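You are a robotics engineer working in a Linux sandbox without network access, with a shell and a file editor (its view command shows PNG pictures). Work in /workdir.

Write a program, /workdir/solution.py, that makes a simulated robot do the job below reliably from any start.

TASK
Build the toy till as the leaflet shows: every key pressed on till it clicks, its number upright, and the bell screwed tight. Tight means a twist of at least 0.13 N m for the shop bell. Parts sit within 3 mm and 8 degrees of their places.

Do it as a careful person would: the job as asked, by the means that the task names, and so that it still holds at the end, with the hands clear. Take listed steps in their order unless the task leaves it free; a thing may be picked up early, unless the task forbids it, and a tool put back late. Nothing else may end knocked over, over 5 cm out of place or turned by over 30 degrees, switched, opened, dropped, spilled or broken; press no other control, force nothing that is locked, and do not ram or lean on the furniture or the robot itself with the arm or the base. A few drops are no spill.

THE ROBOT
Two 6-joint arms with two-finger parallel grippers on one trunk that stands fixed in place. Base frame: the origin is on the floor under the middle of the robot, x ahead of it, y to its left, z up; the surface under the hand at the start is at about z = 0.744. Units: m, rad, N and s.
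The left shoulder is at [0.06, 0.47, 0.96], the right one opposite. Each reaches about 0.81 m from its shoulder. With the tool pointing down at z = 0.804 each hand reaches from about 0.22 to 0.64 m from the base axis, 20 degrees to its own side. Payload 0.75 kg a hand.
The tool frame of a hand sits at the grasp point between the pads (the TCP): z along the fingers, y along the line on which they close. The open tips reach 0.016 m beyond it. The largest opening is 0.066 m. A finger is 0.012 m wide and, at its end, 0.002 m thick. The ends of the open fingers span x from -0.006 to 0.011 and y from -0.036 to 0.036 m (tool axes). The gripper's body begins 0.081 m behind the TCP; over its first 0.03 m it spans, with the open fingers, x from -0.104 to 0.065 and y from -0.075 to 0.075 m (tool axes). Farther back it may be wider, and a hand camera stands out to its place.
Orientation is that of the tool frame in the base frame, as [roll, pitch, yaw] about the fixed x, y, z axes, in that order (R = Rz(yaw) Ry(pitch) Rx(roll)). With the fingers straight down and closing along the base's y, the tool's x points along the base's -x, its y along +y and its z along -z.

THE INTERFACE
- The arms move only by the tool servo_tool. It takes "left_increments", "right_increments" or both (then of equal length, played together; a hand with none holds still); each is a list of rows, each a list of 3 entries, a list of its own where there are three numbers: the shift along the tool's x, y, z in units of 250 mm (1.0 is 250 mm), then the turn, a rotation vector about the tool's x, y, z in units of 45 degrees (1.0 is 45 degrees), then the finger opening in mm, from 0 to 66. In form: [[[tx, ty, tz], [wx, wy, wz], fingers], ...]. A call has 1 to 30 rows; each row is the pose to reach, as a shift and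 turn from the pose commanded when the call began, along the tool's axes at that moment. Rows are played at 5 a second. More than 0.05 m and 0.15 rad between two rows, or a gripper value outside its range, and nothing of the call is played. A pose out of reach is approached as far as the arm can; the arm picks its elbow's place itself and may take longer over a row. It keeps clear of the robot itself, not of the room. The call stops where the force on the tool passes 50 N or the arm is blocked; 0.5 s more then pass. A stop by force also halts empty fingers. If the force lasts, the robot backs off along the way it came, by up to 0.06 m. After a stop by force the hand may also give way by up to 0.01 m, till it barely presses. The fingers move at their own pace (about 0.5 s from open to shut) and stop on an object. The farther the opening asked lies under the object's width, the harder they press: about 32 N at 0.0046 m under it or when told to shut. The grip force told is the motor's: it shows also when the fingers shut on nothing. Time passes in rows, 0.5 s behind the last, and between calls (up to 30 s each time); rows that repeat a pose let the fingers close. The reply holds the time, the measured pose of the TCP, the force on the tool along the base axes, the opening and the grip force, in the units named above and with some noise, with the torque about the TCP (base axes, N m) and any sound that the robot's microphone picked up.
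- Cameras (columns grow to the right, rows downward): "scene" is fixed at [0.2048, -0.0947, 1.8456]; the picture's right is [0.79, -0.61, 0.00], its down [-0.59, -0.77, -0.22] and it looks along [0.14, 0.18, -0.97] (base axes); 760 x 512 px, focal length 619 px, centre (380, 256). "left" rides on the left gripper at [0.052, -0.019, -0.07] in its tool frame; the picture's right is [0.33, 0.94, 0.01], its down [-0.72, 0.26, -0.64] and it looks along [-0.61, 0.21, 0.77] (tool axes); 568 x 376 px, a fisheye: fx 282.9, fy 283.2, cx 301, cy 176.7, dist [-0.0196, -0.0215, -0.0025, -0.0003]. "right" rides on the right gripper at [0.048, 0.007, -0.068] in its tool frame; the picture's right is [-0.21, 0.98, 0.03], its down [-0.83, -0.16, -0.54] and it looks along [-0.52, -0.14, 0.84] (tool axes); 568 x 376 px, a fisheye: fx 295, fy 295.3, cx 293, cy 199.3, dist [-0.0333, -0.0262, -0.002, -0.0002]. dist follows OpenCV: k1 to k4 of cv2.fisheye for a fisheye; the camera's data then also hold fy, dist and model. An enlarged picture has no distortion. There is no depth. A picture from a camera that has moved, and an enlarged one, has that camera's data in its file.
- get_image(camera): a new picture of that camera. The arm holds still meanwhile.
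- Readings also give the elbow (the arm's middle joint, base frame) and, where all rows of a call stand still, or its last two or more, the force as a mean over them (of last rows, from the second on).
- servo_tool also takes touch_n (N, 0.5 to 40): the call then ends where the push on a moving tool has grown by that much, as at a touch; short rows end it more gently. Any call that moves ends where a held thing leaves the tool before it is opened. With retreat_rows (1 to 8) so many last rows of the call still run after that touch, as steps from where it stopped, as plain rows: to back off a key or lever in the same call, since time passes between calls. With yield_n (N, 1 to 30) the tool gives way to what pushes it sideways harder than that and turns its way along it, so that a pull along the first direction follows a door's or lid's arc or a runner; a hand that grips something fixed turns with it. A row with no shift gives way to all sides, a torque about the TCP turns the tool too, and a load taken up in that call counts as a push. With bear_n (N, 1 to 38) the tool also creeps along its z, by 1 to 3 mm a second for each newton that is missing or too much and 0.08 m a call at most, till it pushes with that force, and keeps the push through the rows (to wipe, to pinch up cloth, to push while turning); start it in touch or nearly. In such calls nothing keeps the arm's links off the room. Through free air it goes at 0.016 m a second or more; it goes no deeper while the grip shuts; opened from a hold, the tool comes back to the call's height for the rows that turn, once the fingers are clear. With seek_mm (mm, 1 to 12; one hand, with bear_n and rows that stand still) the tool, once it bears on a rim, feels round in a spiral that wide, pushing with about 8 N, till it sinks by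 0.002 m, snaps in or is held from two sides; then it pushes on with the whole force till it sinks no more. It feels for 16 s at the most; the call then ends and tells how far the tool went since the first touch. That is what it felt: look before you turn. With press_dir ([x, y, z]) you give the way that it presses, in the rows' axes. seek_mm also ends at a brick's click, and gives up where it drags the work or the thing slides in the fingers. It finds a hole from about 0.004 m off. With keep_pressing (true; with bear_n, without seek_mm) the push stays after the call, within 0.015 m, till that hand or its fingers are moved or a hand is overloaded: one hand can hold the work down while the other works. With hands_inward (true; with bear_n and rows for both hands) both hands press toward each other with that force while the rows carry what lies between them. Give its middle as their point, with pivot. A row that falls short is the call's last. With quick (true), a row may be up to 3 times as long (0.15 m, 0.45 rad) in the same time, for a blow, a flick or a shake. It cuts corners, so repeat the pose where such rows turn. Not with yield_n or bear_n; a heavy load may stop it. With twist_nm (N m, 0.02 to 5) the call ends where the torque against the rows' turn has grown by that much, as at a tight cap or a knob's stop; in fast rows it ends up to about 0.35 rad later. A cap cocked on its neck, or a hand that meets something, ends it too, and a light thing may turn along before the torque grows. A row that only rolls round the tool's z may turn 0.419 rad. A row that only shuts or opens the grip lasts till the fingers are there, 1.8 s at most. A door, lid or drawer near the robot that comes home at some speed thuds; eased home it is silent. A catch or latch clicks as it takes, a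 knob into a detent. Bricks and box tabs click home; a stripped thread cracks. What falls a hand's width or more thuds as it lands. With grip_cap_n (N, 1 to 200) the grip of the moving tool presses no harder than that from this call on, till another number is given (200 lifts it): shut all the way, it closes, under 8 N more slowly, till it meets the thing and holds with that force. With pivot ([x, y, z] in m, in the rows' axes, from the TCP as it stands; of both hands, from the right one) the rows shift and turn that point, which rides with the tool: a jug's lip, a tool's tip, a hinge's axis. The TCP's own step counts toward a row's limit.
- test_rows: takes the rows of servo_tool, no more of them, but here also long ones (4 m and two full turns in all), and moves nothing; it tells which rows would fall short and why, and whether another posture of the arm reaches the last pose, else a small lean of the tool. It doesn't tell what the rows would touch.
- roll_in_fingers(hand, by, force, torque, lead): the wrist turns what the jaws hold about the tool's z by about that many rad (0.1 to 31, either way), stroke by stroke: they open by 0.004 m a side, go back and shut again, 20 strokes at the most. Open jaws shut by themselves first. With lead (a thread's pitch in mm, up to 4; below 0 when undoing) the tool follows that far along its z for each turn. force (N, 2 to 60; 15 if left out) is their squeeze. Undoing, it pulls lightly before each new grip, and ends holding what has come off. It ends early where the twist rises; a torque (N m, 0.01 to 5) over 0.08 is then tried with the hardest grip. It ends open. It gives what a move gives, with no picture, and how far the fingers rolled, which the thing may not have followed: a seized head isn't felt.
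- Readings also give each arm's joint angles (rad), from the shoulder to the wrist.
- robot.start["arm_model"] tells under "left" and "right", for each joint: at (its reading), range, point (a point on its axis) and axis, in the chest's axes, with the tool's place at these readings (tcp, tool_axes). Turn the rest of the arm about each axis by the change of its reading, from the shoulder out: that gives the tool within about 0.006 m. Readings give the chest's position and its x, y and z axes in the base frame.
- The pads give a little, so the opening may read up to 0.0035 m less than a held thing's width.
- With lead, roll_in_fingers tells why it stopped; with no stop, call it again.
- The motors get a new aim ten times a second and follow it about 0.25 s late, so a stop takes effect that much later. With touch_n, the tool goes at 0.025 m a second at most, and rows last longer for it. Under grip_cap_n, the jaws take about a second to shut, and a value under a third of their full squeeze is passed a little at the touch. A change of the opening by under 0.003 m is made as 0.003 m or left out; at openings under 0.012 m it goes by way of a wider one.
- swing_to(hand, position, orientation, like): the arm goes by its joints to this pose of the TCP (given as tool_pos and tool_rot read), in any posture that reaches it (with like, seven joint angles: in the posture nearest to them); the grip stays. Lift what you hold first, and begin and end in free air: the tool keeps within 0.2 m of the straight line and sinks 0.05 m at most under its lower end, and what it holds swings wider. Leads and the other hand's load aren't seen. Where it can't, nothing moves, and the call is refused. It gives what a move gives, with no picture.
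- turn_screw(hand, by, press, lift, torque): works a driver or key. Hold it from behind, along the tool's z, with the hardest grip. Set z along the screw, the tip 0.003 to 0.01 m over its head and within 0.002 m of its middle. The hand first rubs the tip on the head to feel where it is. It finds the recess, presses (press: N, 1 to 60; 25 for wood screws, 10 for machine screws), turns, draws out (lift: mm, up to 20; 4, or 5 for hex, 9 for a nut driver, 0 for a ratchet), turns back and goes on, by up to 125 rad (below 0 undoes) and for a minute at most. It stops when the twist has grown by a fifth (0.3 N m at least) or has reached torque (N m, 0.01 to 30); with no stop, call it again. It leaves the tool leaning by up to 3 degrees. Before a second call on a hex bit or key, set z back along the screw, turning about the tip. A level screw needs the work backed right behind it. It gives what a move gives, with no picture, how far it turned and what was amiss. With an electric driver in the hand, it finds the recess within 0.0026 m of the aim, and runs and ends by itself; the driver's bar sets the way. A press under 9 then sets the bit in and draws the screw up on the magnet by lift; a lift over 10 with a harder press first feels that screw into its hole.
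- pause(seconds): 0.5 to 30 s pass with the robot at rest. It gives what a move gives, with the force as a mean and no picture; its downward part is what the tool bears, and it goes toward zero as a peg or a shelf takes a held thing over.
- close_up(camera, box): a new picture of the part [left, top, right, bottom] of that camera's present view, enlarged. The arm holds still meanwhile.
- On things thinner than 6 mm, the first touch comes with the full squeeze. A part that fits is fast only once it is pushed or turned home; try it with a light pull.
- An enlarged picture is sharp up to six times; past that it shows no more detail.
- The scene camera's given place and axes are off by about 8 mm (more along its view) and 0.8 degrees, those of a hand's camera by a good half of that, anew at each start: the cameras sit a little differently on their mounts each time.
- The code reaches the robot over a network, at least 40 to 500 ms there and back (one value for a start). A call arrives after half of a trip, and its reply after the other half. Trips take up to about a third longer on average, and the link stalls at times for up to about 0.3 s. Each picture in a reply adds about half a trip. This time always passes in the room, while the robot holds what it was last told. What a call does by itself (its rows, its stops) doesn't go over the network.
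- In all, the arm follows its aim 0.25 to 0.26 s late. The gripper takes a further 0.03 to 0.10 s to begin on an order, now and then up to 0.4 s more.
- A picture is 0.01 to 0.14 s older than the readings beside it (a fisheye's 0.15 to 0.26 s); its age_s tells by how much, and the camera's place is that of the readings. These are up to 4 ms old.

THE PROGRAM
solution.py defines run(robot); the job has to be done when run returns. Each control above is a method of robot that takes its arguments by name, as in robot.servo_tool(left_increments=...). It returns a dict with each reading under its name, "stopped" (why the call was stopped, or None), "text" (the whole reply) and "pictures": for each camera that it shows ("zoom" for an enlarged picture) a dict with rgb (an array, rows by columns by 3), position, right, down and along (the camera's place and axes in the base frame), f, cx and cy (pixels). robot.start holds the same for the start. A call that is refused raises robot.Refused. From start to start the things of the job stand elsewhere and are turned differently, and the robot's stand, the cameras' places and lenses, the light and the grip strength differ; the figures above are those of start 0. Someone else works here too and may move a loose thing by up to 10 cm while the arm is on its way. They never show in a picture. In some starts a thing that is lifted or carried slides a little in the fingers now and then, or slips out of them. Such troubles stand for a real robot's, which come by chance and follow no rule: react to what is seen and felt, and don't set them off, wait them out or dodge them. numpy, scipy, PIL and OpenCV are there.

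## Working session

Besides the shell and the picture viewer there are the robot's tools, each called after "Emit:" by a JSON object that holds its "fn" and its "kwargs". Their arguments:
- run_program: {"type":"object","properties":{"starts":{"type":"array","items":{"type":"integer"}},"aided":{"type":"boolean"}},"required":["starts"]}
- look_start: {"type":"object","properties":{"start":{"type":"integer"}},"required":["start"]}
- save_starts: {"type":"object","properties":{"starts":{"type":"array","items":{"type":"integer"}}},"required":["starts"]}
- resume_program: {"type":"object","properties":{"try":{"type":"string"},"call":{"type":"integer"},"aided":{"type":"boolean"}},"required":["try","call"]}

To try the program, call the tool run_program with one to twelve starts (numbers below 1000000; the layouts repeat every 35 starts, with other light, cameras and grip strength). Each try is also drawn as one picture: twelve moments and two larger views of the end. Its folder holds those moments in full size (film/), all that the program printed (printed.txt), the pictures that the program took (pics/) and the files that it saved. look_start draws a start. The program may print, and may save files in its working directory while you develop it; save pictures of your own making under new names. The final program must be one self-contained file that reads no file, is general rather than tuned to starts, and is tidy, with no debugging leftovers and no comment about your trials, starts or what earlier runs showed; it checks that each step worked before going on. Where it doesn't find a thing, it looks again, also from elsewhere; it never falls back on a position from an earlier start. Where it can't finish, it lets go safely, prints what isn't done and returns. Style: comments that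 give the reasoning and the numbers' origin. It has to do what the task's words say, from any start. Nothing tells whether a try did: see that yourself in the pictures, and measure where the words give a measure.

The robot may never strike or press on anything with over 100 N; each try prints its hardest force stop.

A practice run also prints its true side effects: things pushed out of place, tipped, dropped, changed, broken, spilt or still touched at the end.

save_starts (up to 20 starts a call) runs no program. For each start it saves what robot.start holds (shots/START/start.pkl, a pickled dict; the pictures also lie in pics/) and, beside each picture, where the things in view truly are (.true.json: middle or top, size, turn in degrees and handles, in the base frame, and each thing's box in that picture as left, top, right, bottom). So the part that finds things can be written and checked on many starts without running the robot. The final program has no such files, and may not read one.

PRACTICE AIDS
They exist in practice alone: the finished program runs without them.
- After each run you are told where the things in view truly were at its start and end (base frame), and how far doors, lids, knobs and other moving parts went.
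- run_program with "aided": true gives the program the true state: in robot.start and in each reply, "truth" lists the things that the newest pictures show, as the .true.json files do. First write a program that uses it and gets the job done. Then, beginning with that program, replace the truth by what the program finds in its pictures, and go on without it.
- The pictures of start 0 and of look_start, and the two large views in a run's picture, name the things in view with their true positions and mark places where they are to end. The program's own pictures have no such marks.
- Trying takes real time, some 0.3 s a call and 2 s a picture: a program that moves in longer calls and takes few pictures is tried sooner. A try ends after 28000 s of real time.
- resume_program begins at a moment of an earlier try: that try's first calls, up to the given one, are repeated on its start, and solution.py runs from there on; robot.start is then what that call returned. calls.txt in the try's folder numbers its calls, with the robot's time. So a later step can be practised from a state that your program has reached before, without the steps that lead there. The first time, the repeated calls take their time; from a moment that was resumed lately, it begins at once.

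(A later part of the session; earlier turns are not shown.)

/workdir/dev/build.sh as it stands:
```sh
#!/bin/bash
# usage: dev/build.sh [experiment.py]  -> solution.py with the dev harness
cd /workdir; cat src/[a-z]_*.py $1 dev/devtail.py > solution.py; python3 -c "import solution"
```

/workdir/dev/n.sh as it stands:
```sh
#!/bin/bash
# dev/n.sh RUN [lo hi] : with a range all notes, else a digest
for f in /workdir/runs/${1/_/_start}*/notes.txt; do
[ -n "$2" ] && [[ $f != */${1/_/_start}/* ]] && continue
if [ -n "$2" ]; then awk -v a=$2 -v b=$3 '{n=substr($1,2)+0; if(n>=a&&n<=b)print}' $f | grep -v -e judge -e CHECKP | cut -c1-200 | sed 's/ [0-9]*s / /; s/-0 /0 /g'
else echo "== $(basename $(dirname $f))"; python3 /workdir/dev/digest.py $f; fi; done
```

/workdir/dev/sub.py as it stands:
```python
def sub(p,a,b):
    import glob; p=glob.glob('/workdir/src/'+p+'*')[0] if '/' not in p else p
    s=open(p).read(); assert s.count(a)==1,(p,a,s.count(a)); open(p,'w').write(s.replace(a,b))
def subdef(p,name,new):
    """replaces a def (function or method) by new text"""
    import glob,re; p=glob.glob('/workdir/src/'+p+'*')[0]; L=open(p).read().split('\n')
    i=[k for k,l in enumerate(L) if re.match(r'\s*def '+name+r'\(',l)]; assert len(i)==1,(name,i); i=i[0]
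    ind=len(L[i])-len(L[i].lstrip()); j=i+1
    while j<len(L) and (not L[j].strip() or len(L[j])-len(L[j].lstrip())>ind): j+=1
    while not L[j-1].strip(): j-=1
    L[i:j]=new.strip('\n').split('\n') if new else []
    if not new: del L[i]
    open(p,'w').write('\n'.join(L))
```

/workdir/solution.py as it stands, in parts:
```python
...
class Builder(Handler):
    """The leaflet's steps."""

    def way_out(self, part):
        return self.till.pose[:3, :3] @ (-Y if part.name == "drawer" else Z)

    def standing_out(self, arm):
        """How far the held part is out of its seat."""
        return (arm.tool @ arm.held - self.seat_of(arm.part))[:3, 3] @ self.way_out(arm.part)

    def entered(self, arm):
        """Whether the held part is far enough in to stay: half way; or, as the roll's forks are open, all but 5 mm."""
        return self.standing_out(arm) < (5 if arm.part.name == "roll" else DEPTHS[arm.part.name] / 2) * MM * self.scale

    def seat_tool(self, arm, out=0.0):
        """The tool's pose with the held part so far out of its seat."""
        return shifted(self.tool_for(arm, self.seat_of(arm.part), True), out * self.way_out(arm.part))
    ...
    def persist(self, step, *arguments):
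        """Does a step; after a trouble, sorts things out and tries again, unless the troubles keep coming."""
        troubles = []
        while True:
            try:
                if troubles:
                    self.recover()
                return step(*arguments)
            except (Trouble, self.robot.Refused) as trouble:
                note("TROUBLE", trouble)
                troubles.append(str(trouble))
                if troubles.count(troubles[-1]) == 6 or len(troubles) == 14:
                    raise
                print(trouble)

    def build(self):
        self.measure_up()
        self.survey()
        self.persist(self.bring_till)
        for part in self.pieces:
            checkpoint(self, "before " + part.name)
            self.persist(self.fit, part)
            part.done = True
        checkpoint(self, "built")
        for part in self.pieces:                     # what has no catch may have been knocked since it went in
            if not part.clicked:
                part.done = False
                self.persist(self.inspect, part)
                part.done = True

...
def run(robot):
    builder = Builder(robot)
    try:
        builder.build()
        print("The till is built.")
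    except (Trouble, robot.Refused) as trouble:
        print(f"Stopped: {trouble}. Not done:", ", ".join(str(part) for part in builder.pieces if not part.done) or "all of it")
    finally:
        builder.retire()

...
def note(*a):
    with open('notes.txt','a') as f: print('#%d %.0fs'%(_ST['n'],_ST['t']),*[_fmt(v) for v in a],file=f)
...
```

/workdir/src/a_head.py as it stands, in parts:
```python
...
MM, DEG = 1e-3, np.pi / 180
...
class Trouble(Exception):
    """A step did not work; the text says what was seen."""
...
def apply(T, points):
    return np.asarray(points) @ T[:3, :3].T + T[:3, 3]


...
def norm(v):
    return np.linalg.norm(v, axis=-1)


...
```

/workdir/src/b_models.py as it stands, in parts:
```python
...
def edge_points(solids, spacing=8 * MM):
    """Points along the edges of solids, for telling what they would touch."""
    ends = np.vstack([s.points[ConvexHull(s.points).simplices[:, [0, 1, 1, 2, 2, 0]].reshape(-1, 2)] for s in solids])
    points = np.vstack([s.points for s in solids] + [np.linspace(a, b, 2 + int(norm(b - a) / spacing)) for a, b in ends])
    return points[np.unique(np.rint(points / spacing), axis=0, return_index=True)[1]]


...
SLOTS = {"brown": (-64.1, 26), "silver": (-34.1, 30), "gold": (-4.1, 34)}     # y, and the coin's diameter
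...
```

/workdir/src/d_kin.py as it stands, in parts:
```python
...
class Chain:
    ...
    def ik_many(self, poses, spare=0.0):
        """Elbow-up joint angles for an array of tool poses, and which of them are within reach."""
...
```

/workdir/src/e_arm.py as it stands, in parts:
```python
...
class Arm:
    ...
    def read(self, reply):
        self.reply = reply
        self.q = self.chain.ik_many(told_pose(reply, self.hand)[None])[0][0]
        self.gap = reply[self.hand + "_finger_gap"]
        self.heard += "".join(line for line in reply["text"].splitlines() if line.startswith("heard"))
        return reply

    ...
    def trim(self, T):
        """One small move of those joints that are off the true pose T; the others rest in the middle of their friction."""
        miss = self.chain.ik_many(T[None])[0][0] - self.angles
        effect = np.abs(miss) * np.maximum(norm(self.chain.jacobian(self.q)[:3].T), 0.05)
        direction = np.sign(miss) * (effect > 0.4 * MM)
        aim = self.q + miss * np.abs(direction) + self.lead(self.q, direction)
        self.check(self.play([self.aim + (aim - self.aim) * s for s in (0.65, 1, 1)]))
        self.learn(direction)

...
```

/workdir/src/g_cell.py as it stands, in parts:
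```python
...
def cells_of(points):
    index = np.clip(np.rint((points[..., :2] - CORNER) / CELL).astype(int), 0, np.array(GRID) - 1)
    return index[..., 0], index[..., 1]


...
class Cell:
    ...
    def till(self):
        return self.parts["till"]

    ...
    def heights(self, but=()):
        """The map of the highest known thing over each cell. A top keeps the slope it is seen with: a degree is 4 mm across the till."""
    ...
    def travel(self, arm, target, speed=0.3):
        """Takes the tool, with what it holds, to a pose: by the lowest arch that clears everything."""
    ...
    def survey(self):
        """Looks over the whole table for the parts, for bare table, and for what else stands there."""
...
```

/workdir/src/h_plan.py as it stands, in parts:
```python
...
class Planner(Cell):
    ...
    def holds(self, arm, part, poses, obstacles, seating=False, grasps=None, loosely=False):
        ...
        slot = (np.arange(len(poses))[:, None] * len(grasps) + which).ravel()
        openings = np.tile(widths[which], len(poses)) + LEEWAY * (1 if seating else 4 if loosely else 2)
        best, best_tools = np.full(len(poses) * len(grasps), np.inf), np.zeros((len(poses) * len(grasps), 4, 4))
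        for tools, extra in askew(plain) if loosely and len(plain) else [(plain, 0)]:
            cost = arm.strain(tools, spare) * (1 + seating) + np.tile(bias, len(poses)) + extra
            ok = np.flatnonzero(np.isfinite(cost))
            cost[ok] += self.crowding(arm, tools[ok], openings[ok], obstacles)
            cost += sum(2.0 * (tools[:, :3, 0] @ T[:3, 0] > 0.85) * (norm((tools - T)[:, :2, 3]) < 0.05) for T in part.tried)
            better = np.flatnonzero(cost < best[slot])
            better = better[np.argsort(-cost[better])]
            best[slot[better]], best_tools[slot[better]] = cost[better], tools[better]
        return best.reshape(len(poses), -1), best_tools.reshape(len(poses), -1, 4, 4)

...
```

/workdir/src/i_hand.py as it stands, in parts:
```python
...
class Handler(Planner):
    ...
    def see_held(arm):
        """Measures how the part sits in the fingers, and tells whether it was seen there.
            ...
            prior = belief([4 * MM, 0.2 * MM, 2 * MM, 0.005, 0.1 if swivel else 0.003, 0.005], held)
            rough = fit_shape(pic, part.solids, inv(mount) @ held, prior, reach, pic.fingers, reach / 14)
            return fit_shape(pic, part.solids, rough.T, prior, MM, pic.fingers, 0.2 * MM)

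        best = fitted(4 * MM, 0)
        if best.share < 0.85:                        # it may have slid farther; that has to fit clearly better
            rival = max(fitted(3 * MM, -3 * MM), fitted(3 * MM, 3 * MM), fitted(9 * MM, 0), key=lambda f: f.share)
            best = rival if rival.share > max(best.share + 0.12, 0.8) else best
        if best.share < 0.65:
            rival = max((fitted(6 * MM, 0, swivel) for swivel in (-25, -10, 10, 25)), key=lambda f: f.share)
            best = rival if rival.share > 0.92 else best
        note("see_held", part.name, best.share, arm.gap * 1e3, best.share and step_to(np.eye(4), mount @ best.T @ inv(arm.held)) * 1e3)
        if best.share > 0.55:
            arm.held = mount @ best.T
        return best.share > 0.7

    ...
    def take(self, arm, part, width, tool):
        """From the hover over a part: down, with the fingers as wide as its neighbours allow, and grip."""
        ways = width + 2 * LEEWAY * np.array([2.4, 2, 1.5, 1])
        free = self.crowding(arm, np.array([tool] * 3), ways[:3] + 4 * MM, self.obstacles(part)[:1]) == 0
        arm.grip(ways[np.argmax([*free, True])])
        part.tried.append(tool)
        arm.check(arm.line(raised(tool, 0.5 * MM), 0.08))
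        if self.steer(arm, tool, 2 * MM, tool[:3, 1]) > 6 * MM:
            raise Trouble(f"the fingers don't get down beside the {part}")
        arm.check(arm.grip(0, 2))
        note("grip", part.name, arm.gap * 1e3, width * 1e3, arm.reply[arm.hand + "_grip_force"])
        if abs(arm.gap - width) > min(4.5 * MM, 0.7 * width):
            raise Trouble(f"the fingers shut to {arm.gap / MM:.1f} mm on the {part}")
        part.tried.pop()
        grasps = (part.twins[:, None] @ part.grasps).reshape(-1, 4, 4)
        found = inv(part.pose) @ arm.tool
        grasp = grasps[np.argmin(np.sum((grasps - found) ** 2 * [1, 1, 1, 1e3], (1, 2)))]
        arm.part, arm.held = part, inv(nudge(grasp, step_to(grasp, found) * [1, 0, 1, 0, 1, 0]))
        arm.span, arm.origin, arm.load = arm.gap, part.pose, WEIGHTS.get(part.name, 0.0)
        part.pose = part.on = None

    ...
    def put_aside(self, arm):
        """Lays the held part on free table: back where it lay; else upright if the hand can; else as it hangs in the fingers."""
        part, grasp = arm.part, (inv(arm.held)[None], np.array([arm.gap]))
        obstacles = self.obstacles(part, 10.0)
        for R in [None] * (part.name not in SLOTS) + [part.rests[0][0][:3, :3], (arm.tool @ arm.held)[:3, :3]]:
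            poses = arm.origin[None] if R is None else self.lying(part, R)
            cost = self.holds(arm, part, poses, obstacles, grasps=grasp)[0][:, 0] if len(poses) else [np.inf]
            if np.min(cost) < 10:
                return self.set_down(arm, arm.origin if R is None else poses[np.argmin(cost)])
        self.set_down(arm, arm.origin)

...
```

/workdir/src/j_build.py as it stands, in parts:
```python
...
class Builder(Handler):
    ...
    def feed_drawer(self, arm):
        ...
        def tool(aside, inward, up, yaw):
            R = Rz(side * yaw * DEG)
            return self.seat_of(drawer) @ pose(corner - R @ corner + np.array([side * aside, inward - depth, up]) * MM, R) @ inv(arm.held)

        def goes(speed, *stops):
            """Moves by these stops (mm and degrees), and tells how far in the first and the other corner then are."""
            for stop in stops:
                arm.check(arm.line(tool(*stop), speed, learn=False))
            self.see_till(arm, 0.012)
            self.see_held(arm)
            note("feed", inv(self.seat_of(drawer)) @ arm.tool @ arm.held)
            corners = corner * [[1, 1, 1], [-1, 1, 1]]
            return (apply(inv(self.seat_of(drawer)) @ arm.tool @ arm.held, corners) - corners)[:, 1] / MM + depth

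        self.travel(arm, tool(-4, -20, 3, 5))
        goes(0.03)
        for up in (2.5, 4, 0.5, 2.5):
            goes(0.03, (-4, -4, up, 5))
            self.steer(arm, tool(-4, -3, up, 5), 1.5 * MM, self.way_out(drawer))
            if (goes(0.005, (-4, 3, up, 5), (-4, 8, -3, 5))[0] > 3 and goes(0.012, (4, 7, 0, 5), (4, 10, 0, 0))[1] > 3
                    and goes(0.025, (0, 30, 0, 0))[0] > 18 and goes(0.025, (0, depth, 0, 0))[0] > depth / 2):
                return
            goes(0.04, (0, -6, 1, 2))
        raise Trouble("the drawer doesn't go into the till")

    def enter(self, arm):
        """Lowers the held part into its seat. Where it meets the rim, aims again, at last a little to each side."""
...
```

```bash
cd /workdir && cat > /tmp/e.py <<'E'
exec(open('/workdir/dev/sub.py').read())
sub('i_hand','''        if best.share < 0.65:
''','''        if best.share < 0.7:
''')
sub('i_hand','''        if abs(arm.gap - width) > min(4.5 * MM, 0.7 * width):
''','''        if not -min(4.5 * MM, 0.7 * width) < arm.gap - width < 2.5 * MM:      # the pads give up to 3.5 mm; a wider gap means it is askew
''')
sub('i_hand','''        for R in [None] * (part.name not in SLOTS) + [part.rests[0][0][:3, :3], (arm.tool @ arm.held)[:3, :3]]:
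''','''        vacant = self.heights()[cells_of(apply(arm.origin, edge_points(part.solids[:1])))].max() < self.table + 5 * MM
        for R in [None] * bool(vacant and part.name not in SLOTS) + [part.rests[0][0][:3, :3], (arm.tool @ arm.held)[:3, :3]]:
''')
sub('e_arm','''        miss = self.chain.ik_many(T[None])[0][0] - self.angles
''','''        miss = self.chain.ik_many(T[None])[0][0] - self.angles
        if np.abs(miss).max() > 0.5:
            raise Trouble(f"the {self.hand} hand is far from where it should be")
''')
sub('h_plan','''            better = np.flatnonzero(cost < best[slot])
''','''            if arm.part is part:                     # a hand that is nearly there had better not turn to a twin pose
                cost += (norm((tools - arm.tool)[:, :3, 3]) < 0.06) * (1 - tools[:, :3, 0] @ arm.tool[:3, 0])
            better = np.flatnonzero(cost < best[slot])
''')
sub('j_build','''        self.travel(arm, tool(-4, -20, 3, 5))
''','''        if not drawer.tried and not self.see_held(arm):
            raise Trouble("the drawer sits askew in the fingers")
        self.travel(arm, tool(-4, -20, 3, 5))
''')
sub('j_build','''            goes(0.04, (0, -6, 1, 2))
''','''            goes(0.04, (0, -6, 1, 2))
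            if norm((self.till.pose - self.site)[:2, 3]) > 0.04:          # pushed any farther, the till may shove other things
                break
''')
E
python3 /tmp/e.py; dev/n.sh 046_159 440 505 | grep -e feed -e see_till | cut -c1-70 | paste - - | head -24
```

```text
#442 see_till 0.95 [0 2.2 -0.07 0.14 0.87 14]	#443 feed <-0.9 -46.9 -4.0 y4.1 t0.4>
#446 see_till 0.8 [0.51 3.6 0.16 -1.3 -0.74 11.9]	#447 feed <1.6 -42.3 -2.3 y-0.3 t0.7>
#449 see_till 0.89 [-0.75 24 -0.43 2.7 1.6 8.2]	#450 feed <0.0 -42.7 0.1 y-0.3 t0.7>
#452 see_till 0.95 [-0.36 0.28 0.49 -4.4 -2.1 4.8]	#453 feed <2.3 -53.5 1.3 y1.8 t0.2>
#455 see_till 0.85 [0.35 -0.55 -0.21 0.66 1.3 -3.9]	#456 feed <1.2 -55.4 5.3 y5.4 t0.2>
#459 see_till 0.93 [0.06 1.5 -0.18 2.6 -0.28 8.5]	#460 feed <-0.8 -47.8 -3.3 y4.6 t0.8>
#463 see_till 0.81 [0.35 4.9 -0.2 3.3 0.75 5.9]	#464 feed <2.1 -42.2 -0.3 y-0.2 t0.7>
#466 see_till 0.82 [-0.72 25.2 0.05 -4.7 -1.2 11.2]	#467 feed <-1.0 -42.4 -1.3 y-0.3 t0.2>
#469 see_till 0.92 [-0.02 0 -0.15 -3.7 -0.54 2.7]	#470 feed <2.0 -53.5 1.7 y1.6 t0.2>
#472 see_till 0.95 [-0.1 -0.12 0.31 2.8 -2.1 0.2]	#473 feed <1.7 -54.3 1.8 y4.8 t0.2>
#477 see_till 0.94 [0.37 1.2 -0.35 2 2.8 5.7]	#478 feed <-0.8 -47.9 -3.4 y4.8 t0.7>
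#481 see_till 0.81 [0.56 4 0.15 0.28 0.01 10.2]	#482 feed <2.0 -42.2 -0.8 y-0.2 t0.7>
#484 see_till 0.96 [-0.01 25.2 0 1.4 -0.33 2.1]	#485 feed <0.7 -42.3 0.1 y-0.2 t0.6>
#487 see_till 0.97 [-0.16 0.71 -0.4 -1.6 0 4.2]	#488 feed <2.5 -55.2 0.9 y1.6 t0.2>
#490 see_till 0.94 [0.3 -0.41 0.53 -3.2 -2.8 -0.75]	#491 feed <0.4 -54.9 2.5 y5.0 t0.2>
#494 see_till 0.95 [-0.22 1.5 -0.2 0.99 0.81 11.7]	#495 feed <-0.4 -47.2 -1.9 y4.2 t0.2>
#498 see_till 0.93 [0.58 5.2 -0.06 4 3 6.3]	#499 feed <1.0 -42.3 0.5 y-0.2 t0.6>
#501 see_till 0.92 [-0.37 25.9 -0.27 0.07 0.51 5.4]	#502 feed <0.3 -42.4 0.5 y-0.0 t0.5>
#504 see_till 0.97 [-0.27 0.43 -0.08 -0.5 -0.87 5.6]	#505 feed <1.6 -55.4 1.0 y1.4 t0.1>
```

```bash
cd /workdir && python3 dev/final.py && dev/build.sh
```

```text
2344 lines; longest 146
```

Emit:
{"fn": "run_program", "kwargs": {"starts": [141,143,138,139,147,183,167,168]}}

```text
start 141: the program ran to its end; ended at 1187 s after 958 calls; force stops 0; side effects: none; picture: runs/047_start141/film.png
truly, at the start (base frame, m): till body middle [0.565, 0.109, 0.775], turned -170.0 degrees; cash insert middle [0.584, 0.413, 0.753], turned -159.0 degrees; display post middle [0.339, -0.085, 0.769], turned 96.0 degrees; price display middle [0.528, -0.362, 0.756], turned 131.0 degrees; paper roll middle [0.327, -0.015, 0.751], turned 154.0 degrees; gold play coin middle [0.437, -0.164, 0.757], turned 94.0 degrees; silver play coin middle [0.444, -0.261, 0.755], turned 92.0 degrees; brown play coin middle [0.441, -0.214, 0.752], turned 94.0 degrees; number five key middle [0.402, 0.359, 0.743], turned 97.0 degrees; number seven key middle [0.387, 0.533, 0.743], turned 54.0 degrees; number two key middle [0.37, 0.008, 0.743], turned -155.0 degrees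; number nine key middle [0.309, 0.097, 0.743], turned 161.0 degrees; number one key middle [0.331, 0.175, 0.743], turned 84.0 degrees; number zero key middle [0.423, 0.449, 0.743], turned 77.0 degrees; number eight key middle [0.303, 0.474, 0.743], turned 105.0 degrees; number three key middle [0.467, 0.293, 0.743], turned -143.0 degrees
truly, at the end (base frame, m): till body middle [0.42, 0.001, 0.775], turned -165.0 degrees; cash insert middle [0.41, 0.036, 0.759], turned -165.0 degrees; display post middle [0.484, -0.046, 0.822], turned 15.0 degrees; price display middle [0.484, -0.046, 0.863], turned -165.0 degrees; paper roll middle [0.354, -0.072, 0.807], turned 15.0 degrees; gold play coin middle [0.34, -0.016, 0.804], turned 14.0 degrees; silver play coin middle [0.33, 0.013, 0.802], turned -165.0 degrees; brown play coin middle [0.323, 0.043, 0.8], turned -165.0 degrees; number five key middle [0.462, 0.036, 0.795], turned -165.0 degrees; number seven key middle [0.508, 0.009, 0.795], turned -165.0 degrees; number two key middle [0.453, 0.072, 0.795], turned -165.0 degrees; number nine key middle [0.436, -0.01, 0.795], turned -165.0 degrees; number one key middle [0.489, 0.081, 0.795], turned -165.0 degrees; number zero key middle [0.379, 0.052, 0.795], turned -165.0 degrees; number eight key middle [0.472, 0.0, 0.795], turned -165.0 degrees; number three key middle [0.417, 0.062, 0.795], turned -165.0 degrees
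bell: tightened with 0.24 N m
The till is built.
real 1275 s, cpu 56 s, 450 MB

start 143: the program ran to its end; ended at 1519 s after 1097 calls; force stops 0; side effects: none; picture: runs/047_start143/film.png
truly, at the start (base frame, m): till body middle [0.505, -0.094, 0.786], turned 174.0 degrees; cash insert middle [0.537, 0.28, 0.762], turned 3.0 degrees; display post middle [0.52, -0.525, 0.78], turned -148.0 degrees; price display middle [0.473, -0.431, 0.766], turned -23.0 degrees; paper roll middle [0.257, -0.153, 0.761], turned 152.0 degrees; gold play coin middle [0.265, -0.504, 0.766], turned 84.0 degrees; silver play coin middle [0.275, -0.403, 0.764], turned 85.0 degrees; brown play coin middle [0.27, -0.455, 0.762], turned -96.0 degrees; number five key middle [0.264, 0.102, 0.752], turned -89.0 degrees; number seven key middle [0.343, 0.079, 0.752], turned 64.0 degrees; number two key middle [0.39, 0.203, 0.752], turned 112.0 degrees; number nine key middle [0.334, 0.239, 0.752], turned -32.0 degrees; number one key middle [0.394, 0.037, 0.752], turned -90.0 degrees; number zero key middle [0.454, 0.046, 0.752], turned -166.0 degrees; number eight key middle [0.396, 0.332, 0.752], turned 23.0 degrees; number three key middle [0.402, 0.092, 0.752], turned 28.0 degrees
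truly, at the end (base frame, m): till body middle [0.362, -0.023, 0.786], turned 174.0 degrees; cash insert middle [0.366, 0.016, 0.769], turned 174.0 degrees; display post middle [0.407, -0.092, 0.835], turned 174.0 degrees; price display middle [0.407, -0.092, 0.878], turned 174.0 degrees; paper roll middle [0.272, -0.07, 0.819], turned -6.0 degrees; gold play coin middle [0.278, -0.01, 0.816], turned -7.0 degrees; silver play coin middle [0.281, 0.022, 0.814], turned 174.0 degrees; brown play coin middle [0.283, 0.055, 0.812], turned -6.0 degrees; number five key middle [0.416, -0.005, 0.806], turned 174.0 degrees; number seven key middle [0.451, -0.047, 0.806], turned 174.0 degrees; number two key middle [0.42, 0.034, 0.806], turned 174.0 degrees; number nine key middle [0.373, -0.039, 0.806], turned 174.0 degrees; number one key middle [0.459, 0.03, 0.806], turned 174.0 degrees; number zero key middle [0.341, 0.043, 0.806], turned 174.0 degrees; number eight key middle [0.412, -0.043, 0.806], turned 174.0 degrees; number three key middle [0.382, 0.038, 0.806], turned 174.0 degrees
bell: tightened with 0.24 N m
The till is built.
real 1598 s, cpu 67 s, 421 MB

start 138: the program ran to its end; ended at 1406 s after 876 calls; force stops 0; side effects: none; picture: runs/047_start138/film.png
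truly, at the start (base frame, m): till body middle [0.466, 0.087, 0.777], turned 94.0 degrees; cash insert middle [0.522, 0.347, 0.756], turned -93.0 degrees; display post middle [0.613, -0.192, 0.771], turned -172.0 degrees; price display middle [0.254, -0.227, 0.759], turned -162.0 degrees; paper roll middle [0.329, -0.349, 0.755], turned 147.0 degrees; gold play coin middle [0.344, -0.163, 0.76], turned 81.0 degrees; silver play coin middle [0.332, -0.25, 0.758], turned 82.0 degrees; brown play coin middle [0.338, -0.208, 0.756], turned 82.0 degrees; number five key middle [0.728, 0.328, 0.747], turned -77.0 degrees; number seven key middle [0.244, 0.439, 0.747], turned 145.0 degrees; number two key middle [0.341, 0.13, 0.747], turned -12.0 degrees; number nine key middle [0.573, 0.222, 0.747], turned 109.0 degrees; number one key middle [0.231, 0.172, 0.747], turned -5.0 degrees; number zero key middle [0.374, 0.238, 0.747], turned 133.0 degrees; number eight key middle [0.246, 0.491, 0.747], turned -64.0 degrees; number three key middle [0.422, 0.323, 0.747], turned -95.0 degrees
truly, at the end (base frame, m): till body middle [0.362, 0.041, 0.777], turned 179.0 degrees; cash insert middle [0.363, 0.074, 0.762], turned 179.0 degrees; display post middle [0.407, -0.016, 0.819], turned 179.0 degrees; price display middle [0.407, -0.016, 0.857], turned 180.0 degrees; paper roll middle [0.288, -0.007, 0.806], turned -1.0 degrees; gold play coin middle [0.285, 0.046, 0.803], turned 180.0 degrees; silver play coin middle [0.288, 0.074, 0.801], turned 178.0 degrees; brown play coin middle [0.287, 0.102, 0.8], turned 179.0 degrees; number five key middle [0.407, 0.061, 0.794], turned 179.0 degrees; number seven key middle [0.441, 0.027, 0.794], turned 180.0 degrees;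 number two key middle [0.408, 0.095, 0.794], turned 179.0 degrees; number nine key middle [0.373, 0.028, 0.794], turned 180.0 degrees; number one key middle [0.442, 0.095, 0.794], turned 179.0 degrees; number zero key middle [0.338, 0.096, 0.794], turned 180.0 degrees; number eight key middle [0.407, 0.027, 0.794], turned 180.0 degrees; number three key middle [0.374, 0.096, 0.794], turned 180.0 degrees
bell: tightened with 0.23 N m
The till is built.
real 1424 s, cpu 48 s, 476 MB

start 139: the program ran to its end; ended at 1251 s after 921 calls; force stops 0; side effects: none; picture: runs/047_start139/film.png
truly, at the start (base frame, m): till body middle [0.5, 0.023, 0.777], turned -83.0 degrees; cash insert middle [0.563, 0.293, 0.757], turned -27.0 degrees; display post middle [0.364, -0.015, 0.772], turned 43.0 degrees; price display middle [0.548, -0.277, 0.76], turned 173.0 degrees; paper roll middle [0.286, -0.096, 0.756], turned 134.0 degrees; gold play coin middle [0.351, -0.265, 0.76], turned 98.0 degrees; silver play coin middle [0.339, -0.178, 0.758], turned 98.0 degrees; brown play coin middle [0.345, -0.222, 0.757], turned 94.0 degrees; number five key middle [0.346, 0.274, 0.748], turned 163.0 degrees; number seven key middle [0.325, 0.114, 0.748], turned -9.0 degrees; number two key middle [0.361, 0.493, 0.748], turned -28.0 degrees; number nine key middle [0.433, 0.191, 0.748], turned 59.0 degrees; number one key middle [0.319, 0.192, 0.748], turned 125.0 degrees; number zero key middle [0.425, 0.322, 0.748], turned 16.0 degrees; number eight key middle [0.323, 0.343, 0.748], turned 94.0 degrees; number three key middle [0.479, 0.542, 0.748], turned 11.0 degrees
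truly, at the end (base frame, m): till body middle [0.361, 0.014, 0.777], turned -169.0 degrees; cash insert middle [0.355, 0.047, 0.762], turned -169.0 degrees; display post middle [0.415, -0.033, 0.819], turned 11.0 degrees; price display middle [0.415, -0.032, 0.857], turned -169.0 degrees; paper roll middle [0.3, -0.047, 0.806], turned -169.0 degrees; gold play coin middle [0.286, 0.003, 0.803], turned -169.0 degrees; silver play coin middle [0.283, 0.031, 0.802], turned -169.0 degrees; brown play coin middle [0.277, 0.058, 0.8], turned -169.0 degrees; number five key middle [0.401, 0.043, 0.795], turned -169.0 degrees; number seven key middle [0.44, 0.016, 0.795], turned -169.0 degrees; number two key middle [0.395, 0.075, 0.795], turned -169.0 degrees; number nine key middle [0.375, 0.003, 0.795], turned -169.0 degrees; number one key middle [0.428, 0.082, 0.795], turned -169.0 degrees; number zero key middle [0.327, 0.062, 0.795], turned -169.0 degrees; number eight key middle [0.407, 0.01, 0.795], turned -169.0 degrees; number three key middle [0.362, 0.069, 0.795], turned -169.0 degrees
bell: tightened with 0.21 N m
The till is built.
real 1373 s, cpu 51 s, 439 MB

start 147: the program ran to its end; ended at 1382 s after 950 calls; force stops 0; side effects: none; picture: runs/047_start147/film.png
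truly, at the start (base frame, m): till body middle [0.498, 0.041, 0.778], turned 178.0 degrees; cash insert middle [0.578, 0.44, 0.755], turned -87.0 degrees; display post middle [0.432, -0.214, 0.772], turned -69.0 degrees; price display middle [0.585, -0.302, 0.758], turned 103.0 degrees; paper roll middle [0.483, -0.267, 0.753], turned 7.0 degrees; gold play coin middle [0.292, -0.255, 0.759], turned -113.0 degrees; silver play coin middle [0.332, -0.162, 0.757], turned 70.0 degrees; brown play coin middle [0.312, -0.21, 0.754], turned 67.0 degrees; number five key middle [0.63, 0.179, 0.744], turned 75.0 degrees; number seven key middle [0.427, 0.371, 0.744], turned 149.0 degrees; number two key middle [0.315, 0.417, 0.744], turned -77.0 degrees; number nine key middle [0.346, 0.189, 0.744], turned -68.0 degrees; number one key middle [0.298, 0.145, 0.744], turned 126.0 degrees; number zero key middle [0.321, 0.365, 0.744], turned -115.0 degrees; number eight key middle [0.342, 0.293, 0.744], turned 17.0 degrees; number three key middle [0.426, 0.496, 0.744], turned -35.0 degrees
truly, at the end (base frame, m): till body middle [0.376, 0.002, 0.778], turned -166.0 degrees; cash insert middle [0.368, 0.039, 0.761], turned -166.0 degrees; display post middle [0.443, -0.047, 0.827], turned -76.0 degrees; price display middle [0.442, -0.047, 0.87], turned -166.0 degrees; paper roll middle [0.309, -0.073, 0.812], turned 14.0 degrees; gold play coin middle [0.292, -0.015, 0.809], turned 14.0 degrees; silver play coin middle [0.282, 0.017, 0.806], turned -166.0 degrees; brown play coin middle [0.276, 0.047, 0.804], turned -166.0 degrees; number five key middle [0.421, 0.038, 0.799], turned -165.0 degrees; number seven key middle [0.468, 0.01, 0.799], turned -165.0 degrees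; number two key middle [0.411, 0.076, 0.799], turned -166.0 degrees; number nine key middle [0.393, -0.009, 0.799], turned -165.0 degrees; number one key middle [0.448, 0.086, 0.799], turned -166.0 degrees; number zero key middle [0.333, 0.056, 0.799], turned -166.0 degrees; number eight key middle [0.43, 0.001, 0.799], turned -166.0 degrees; number three key middle [0.373, 0.066, 0.799], turned -166.0 degrees
bell: tightened with 0.21 N m
The till is built.
real 1443 s, cpu 57 s, 432 MB

start 183: the program ran to its end; ended at 1519 s after 1086 calls; force stops 0; side effects: none; picture: runs/047_start183/film.png
truly, at the start (base frame, m): till body middle [0.598, -0.096, 0.783], turned -69.0 degrees; cash insert middle [0.577, 0.301, 0.76], turned -165.0 degrees; display post middle [0.38, -0.157, 0.777], turned 24.0 degrees; price display middle [0.328, -0.277, 0.763], turned 108.0 degrees; paper roll middle [0.612, -0.407, 0.758], turned 0.0 degrees; gold play coin middle [0.42, -0.418, 0.764], turned -76.0 degrees; silver play coin middle [0.395, -0.32, 0.762], turned -76.0 degrees; brown play coin middle [0.408, -0.37, 0.76], turned 104.0 degrees; number five key middle [0.308, 0.069, 0.75], turned 85.0 degrees; number seven key middle [0.466, 0.205, 0.75], turned -82.0 degrees; number two key middle [0.428, 0.007, 0.75], turned -4.0 degrees; number nine key middle [0.322, 0.167, 0.75], turned -89.0 degrees; number one key middle [0.394, 0.069, 0.75], turned 62.0 degrees; number zero key middle [0.46, 0.312, 0.75], turned 95.0 degrees; number eight key middle [0.478, 0.099, 0.75], turned -157.0 degrees; number three key middle [0.437, -0.074, 0.75], turned 16.0 degrees
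truly, at the end (base frame, m): till body middle [0.414, -0.024, 0.783], turned -150.0 degrees; cash insert middle [0.394, 0.008, 0.766], turned -150.0 degrees; display post middle [0.491, -0.053, 0.832], turned 120.0 degrees; price display middle [0.491, -0.053, 0.875], turned -150.0 degrees; paper roll middle [0.369, -0.115, 0.817], turned 30.0 degrees; gold play coin middle [0.337, -0.063, 0.814], turned 30.0 degrees; silver play coin middle [0.322, -0.035, 0.811], turned 30.0 degrees; brown play coin middle [0.304, -0.008, 0.809], turned -150.0 degrees; number five key middle [0.446, 0.022, 0.803], turned -150.0 degrees; number seven key middle [0.499, 0.008, 0.803], turned -150.0 degrees; number two key middle [0.427, 0.056, 0.803], turned -150.0 degrees; number nine key middle [0.432, -0.031, 0.803], turned -150.0 degrees; number one key middle [0.46, 0.075, 0.803], turned -150.0 degrees; number zero key middle [0.358, 0.016, 0.803], turned -150.0 degrees; number eight key middle [0.466, -0.011, 0.803], turned -150.0 degrees; number three key middle [0.393, 0.036, 0.803], turned -150.0 degrees
something lies where the key 9 was to be set down
bell: tightened with 0.24 N m
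The till is built.
real 1581 s, cpu 71 s, 371 MB

start 167: the program ran to its end; ended at 1287 s after 994 calls; force stops 0; side effects: none; picture: runs/047_start167/film.png
truly, at the start (base frame, m): till body middle [0.48, -0.068, 0.768], turned -80.0 degrees; cash insert middle [0.565, 0.237, 0.747], turned -78.0 degrees; display post middle [0.509, -0.569, 0.762], turned 29.0 degrees; price display middle [0.287, -0.284, 0.749], turned 74.0 degrees; paper roll middle [0.26, -0.085, 0.745], turned -74.0 degrees; gold play coin middle [0.369, -0.243, 0.75], turned -93.0 degrees; silver play coin middle [0.368, -0.335, 0.748], turned 89.0 degrees; brown play coin middle [0.369, -0.29, 0.746], turned 89.0 degrees; number five key middle [0.422, 0.125, 0.737], turned -125.0 degrees; number seven key middle [0.356, -0.041, 0.737], turned -167.0 degrees; number two key middle [0.584, 0.1, 0.737], turned 15.0 degrees; number nine key middle [0.351, 0.217, 0.737], turned 143.0 degrees; number one key middle [0.315, 0.421, 0.737], turned -31.0 degrees; number zero key middle [0.417, 0.082, 0.737], turned 6.0 degrees; number eight key middle [0.265, 0.201, 0.737], turned -165.0 degrees; number three key middle [0.247, 0.355, 0.737], turned -128.0 degrees
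truly, at the end (base frame, m): till body middle [0.373, 0.009, 0.768], turned -166.0 degrees; cash insert middle [0.364, 0.043, 0.752], turned -166.0 degrees; display post middle [0.432, -0.036, 0.812], turned 15.0 degrees; price display middle [0.433, -0.037, 0.851], turned -165.0 degrees; paper roll middle [0.313, -0.059, 0.798], turned -166.0 degrees; gold play coin middle [0.295, -0.007, 0.795], turned 14.0 degrees; silver play coin middle [0.288, 0.021, 0.793], turned -166.0 degrees; brown play coin middle [0.281, 0.049, 0.791], turned -166.0 degrees; number five key middle [0.413, 0.041, 0.786], turned -166.0 degrees; number seven key middle [0.455, 0.016, 0.786], turned -165.0 degrees; number two key middle [0.404, 0.075, 0.786], turned -166.0 degrees; number nine key middle [0.387, -0.001, 0.786], turned -165.0 degrees; number one key middle [0.438, 0.084, 0.786], turned -166.0 degrees; number zero key middle [0.334, 0.057, 0.786], turned -165.0 degrees; number eight key middle [0.421, 0.007, 0.786], turned -166.0 degrees; number three key middle [0.37, 0.067, 0.786], turned -166.0 degrees
bell: tightened with 0.22 N m
The till is built.
real 1406 s, cpu 64 s, 461 MB

start 168: the program ran to its end; ended at 1358 s after 1121 calls; force stops 0; side effects: none; picture: runs/047_start168/film.png
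truly, at the start (base frame, m): till body middle [0.534, 0.08, 0.77], turned -84.0 degrees; cash insert middle [0.529, 0.422, 0.748], turned 129.0 degrees; display post middle [0.673, 0.114, 0.764], turned 133.0 degrees; price display middle [0.584, -0.19, 0.751], turned 131.0 degrees; paper roll middle [0.343, -0.106, 0.747], turned 82.0 degrees; gold play coin middle [0.372, -0.289, 0.752], turned -92.0 degrees; silver play coin middle [0.375, -0.196, 0.75], turned -92.0 degrees; brown play coin middle [0.374, -0.243, 0.748], turned 88.0 degrees; number five key middle [0.398, 0.207, 0.739], turned -93.0 degrees; number seven key middle [0.396, 0.12, 0.739], turned 93.0 degrees; number two key middle [0.31, 0.196, 0.739], turned -95.0 degrees; number nine key middle [0.293, 0.393, 0.739], turned 5.0 degrees; number one key middle [0.568, 0.287, 0.739], turned -178.0 degrees; number zero key middle [0.32, 0.248, 0.739], turned 35.0 degrees; number eight key middle [0.434, 0.235, 0.739], turned 162.0 degrees; number three key middle [0.379, -0.014, 0.739], turned -36.0 degrees
truly, at the end (base frame, m): till body middle [0.401, 0.03, 0.77], turned -177.0 degrees; cash insert middle [0.399, 0.065, 0.754], turned -178.0 degrees; display post middle [0.451, -0.027, 0.815], turned 93.0 degrees; price display middle [0.451, -0.027, 0.854], turned -177.0 degrees; paper roll middle [0.324, -0.026, 0.801], turned -177.0 degrees; gold play coin middle [0.322, 0.03, 0.798], turned 1.0 degrees; silver play coin middle [0.319, 0.059, 0.796], turned 2.0 degrees; brown play coin middle [0.318, 0.09, 0.794], turned -178.0 degrees; number five key middle [0.447, 0.053, 0.789], turned -177.0 degrees; number seven key middle [0.484, 0.019, 0.789], turned -178.0 degrees; number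 two key middle [0.445, 0.089, 0.789], turned -177.0 degrees; number nine key middle [0.413, 0.016, 0.789], turned -177.0 degrees; number one key middle [0.481, 0.091, 0.789], turned -177.0 degrees; number zero key middle [0.372, 0.086, 0.789], turned -177.0 degrees; number eight key middle [0.449, 0.018, 0.789], turned -177.0 degrees; number three key middle [0.41, 0.087, 0.789], turned -177.0 degrees
bell: tightened with 0.20 N m
The till is built.
real 1491 s, cpu 66 s, 470 MB
```

```bash
cd /workdir && grep -l Traceback runs/0[34]*/notes.txt | tr '\n' ' '; grep -h -o "heard[^]]*" runs/04[0567]_*/notes.txt | sed 's/[0-9.]\+/N/g' | cut -c1-70 | sort | uniq -c | sort -rn | head -8
cat > /tmp/e.py <<'E'
exec(open('/workdir/dev/sub.py').read())
sub('j_build','''        self.survey()
''','''        self.persist(self.survey)
''')
sub('j_build','''            except (Trouble, self.robot.Refused) as trouble:
                note("TROUBLE", trouble)
''','''            except self.mishaps as trouble:
                note("TROUBLE", trouble, "" if isinstance(trouble, Trouble) else _tb.format_exc())
''')
sub('j_build','''            except (Trouble, self.robot.Refused) as trouble:
                print(trouble)
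''','''            except self.mishaps as trouble:
                print(trouble)
''')
sub('j_build','''    except (Trouble, robot.Refused) as trouble:''','''    except builder.mishaps as trouble:''')
sub('j_build','''    """The leaflet's steps."""

''','''    """The leaflet's steps."""

    @property
    def mishaps(self):
        """What can end a step: a failed check, a refused move, or a picture that leaves a fit nothing to work on."""
        return Trouble, self.robot.Refused, ValueError, cv2.error

''')
s=open('/workdir/src/g_cell.py').read(); open('/workdir/src/g_cell.py','w').write(s.replace('trials','places'))
E
python3 /tmp/e.py; python3 dev/final.py; grep -n -i -E "trial|earlier|\bruns?\b|\bstarts?\b|debug|todo" solution.py | grep -E '#|"""' | cut -c1-170; dev/build.sh
```

```text
runs/041_start102/notes.txt runs/044_start102/notes.txt     341 heard: snap
2349 lines; longest 146
169:# Sizes are in mm at the kit's middle size; all parts grow or shrink by one factor, found at the start.
1478:        for depth in (-9 * MM, 0, 9 * MM):           # only the short tips tell the depth, so start from several
1907:        """For each grasp, the costs of carrying the till from the start of a route to each of its poses, and from each to its end."""
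2240:        """Screws the bell down, stroke by stroke. The twist read while it runs freely is the wrist's own friction."""
2278:        """One step of the leaflet, from whatever state an earlier attempt has left."""
```

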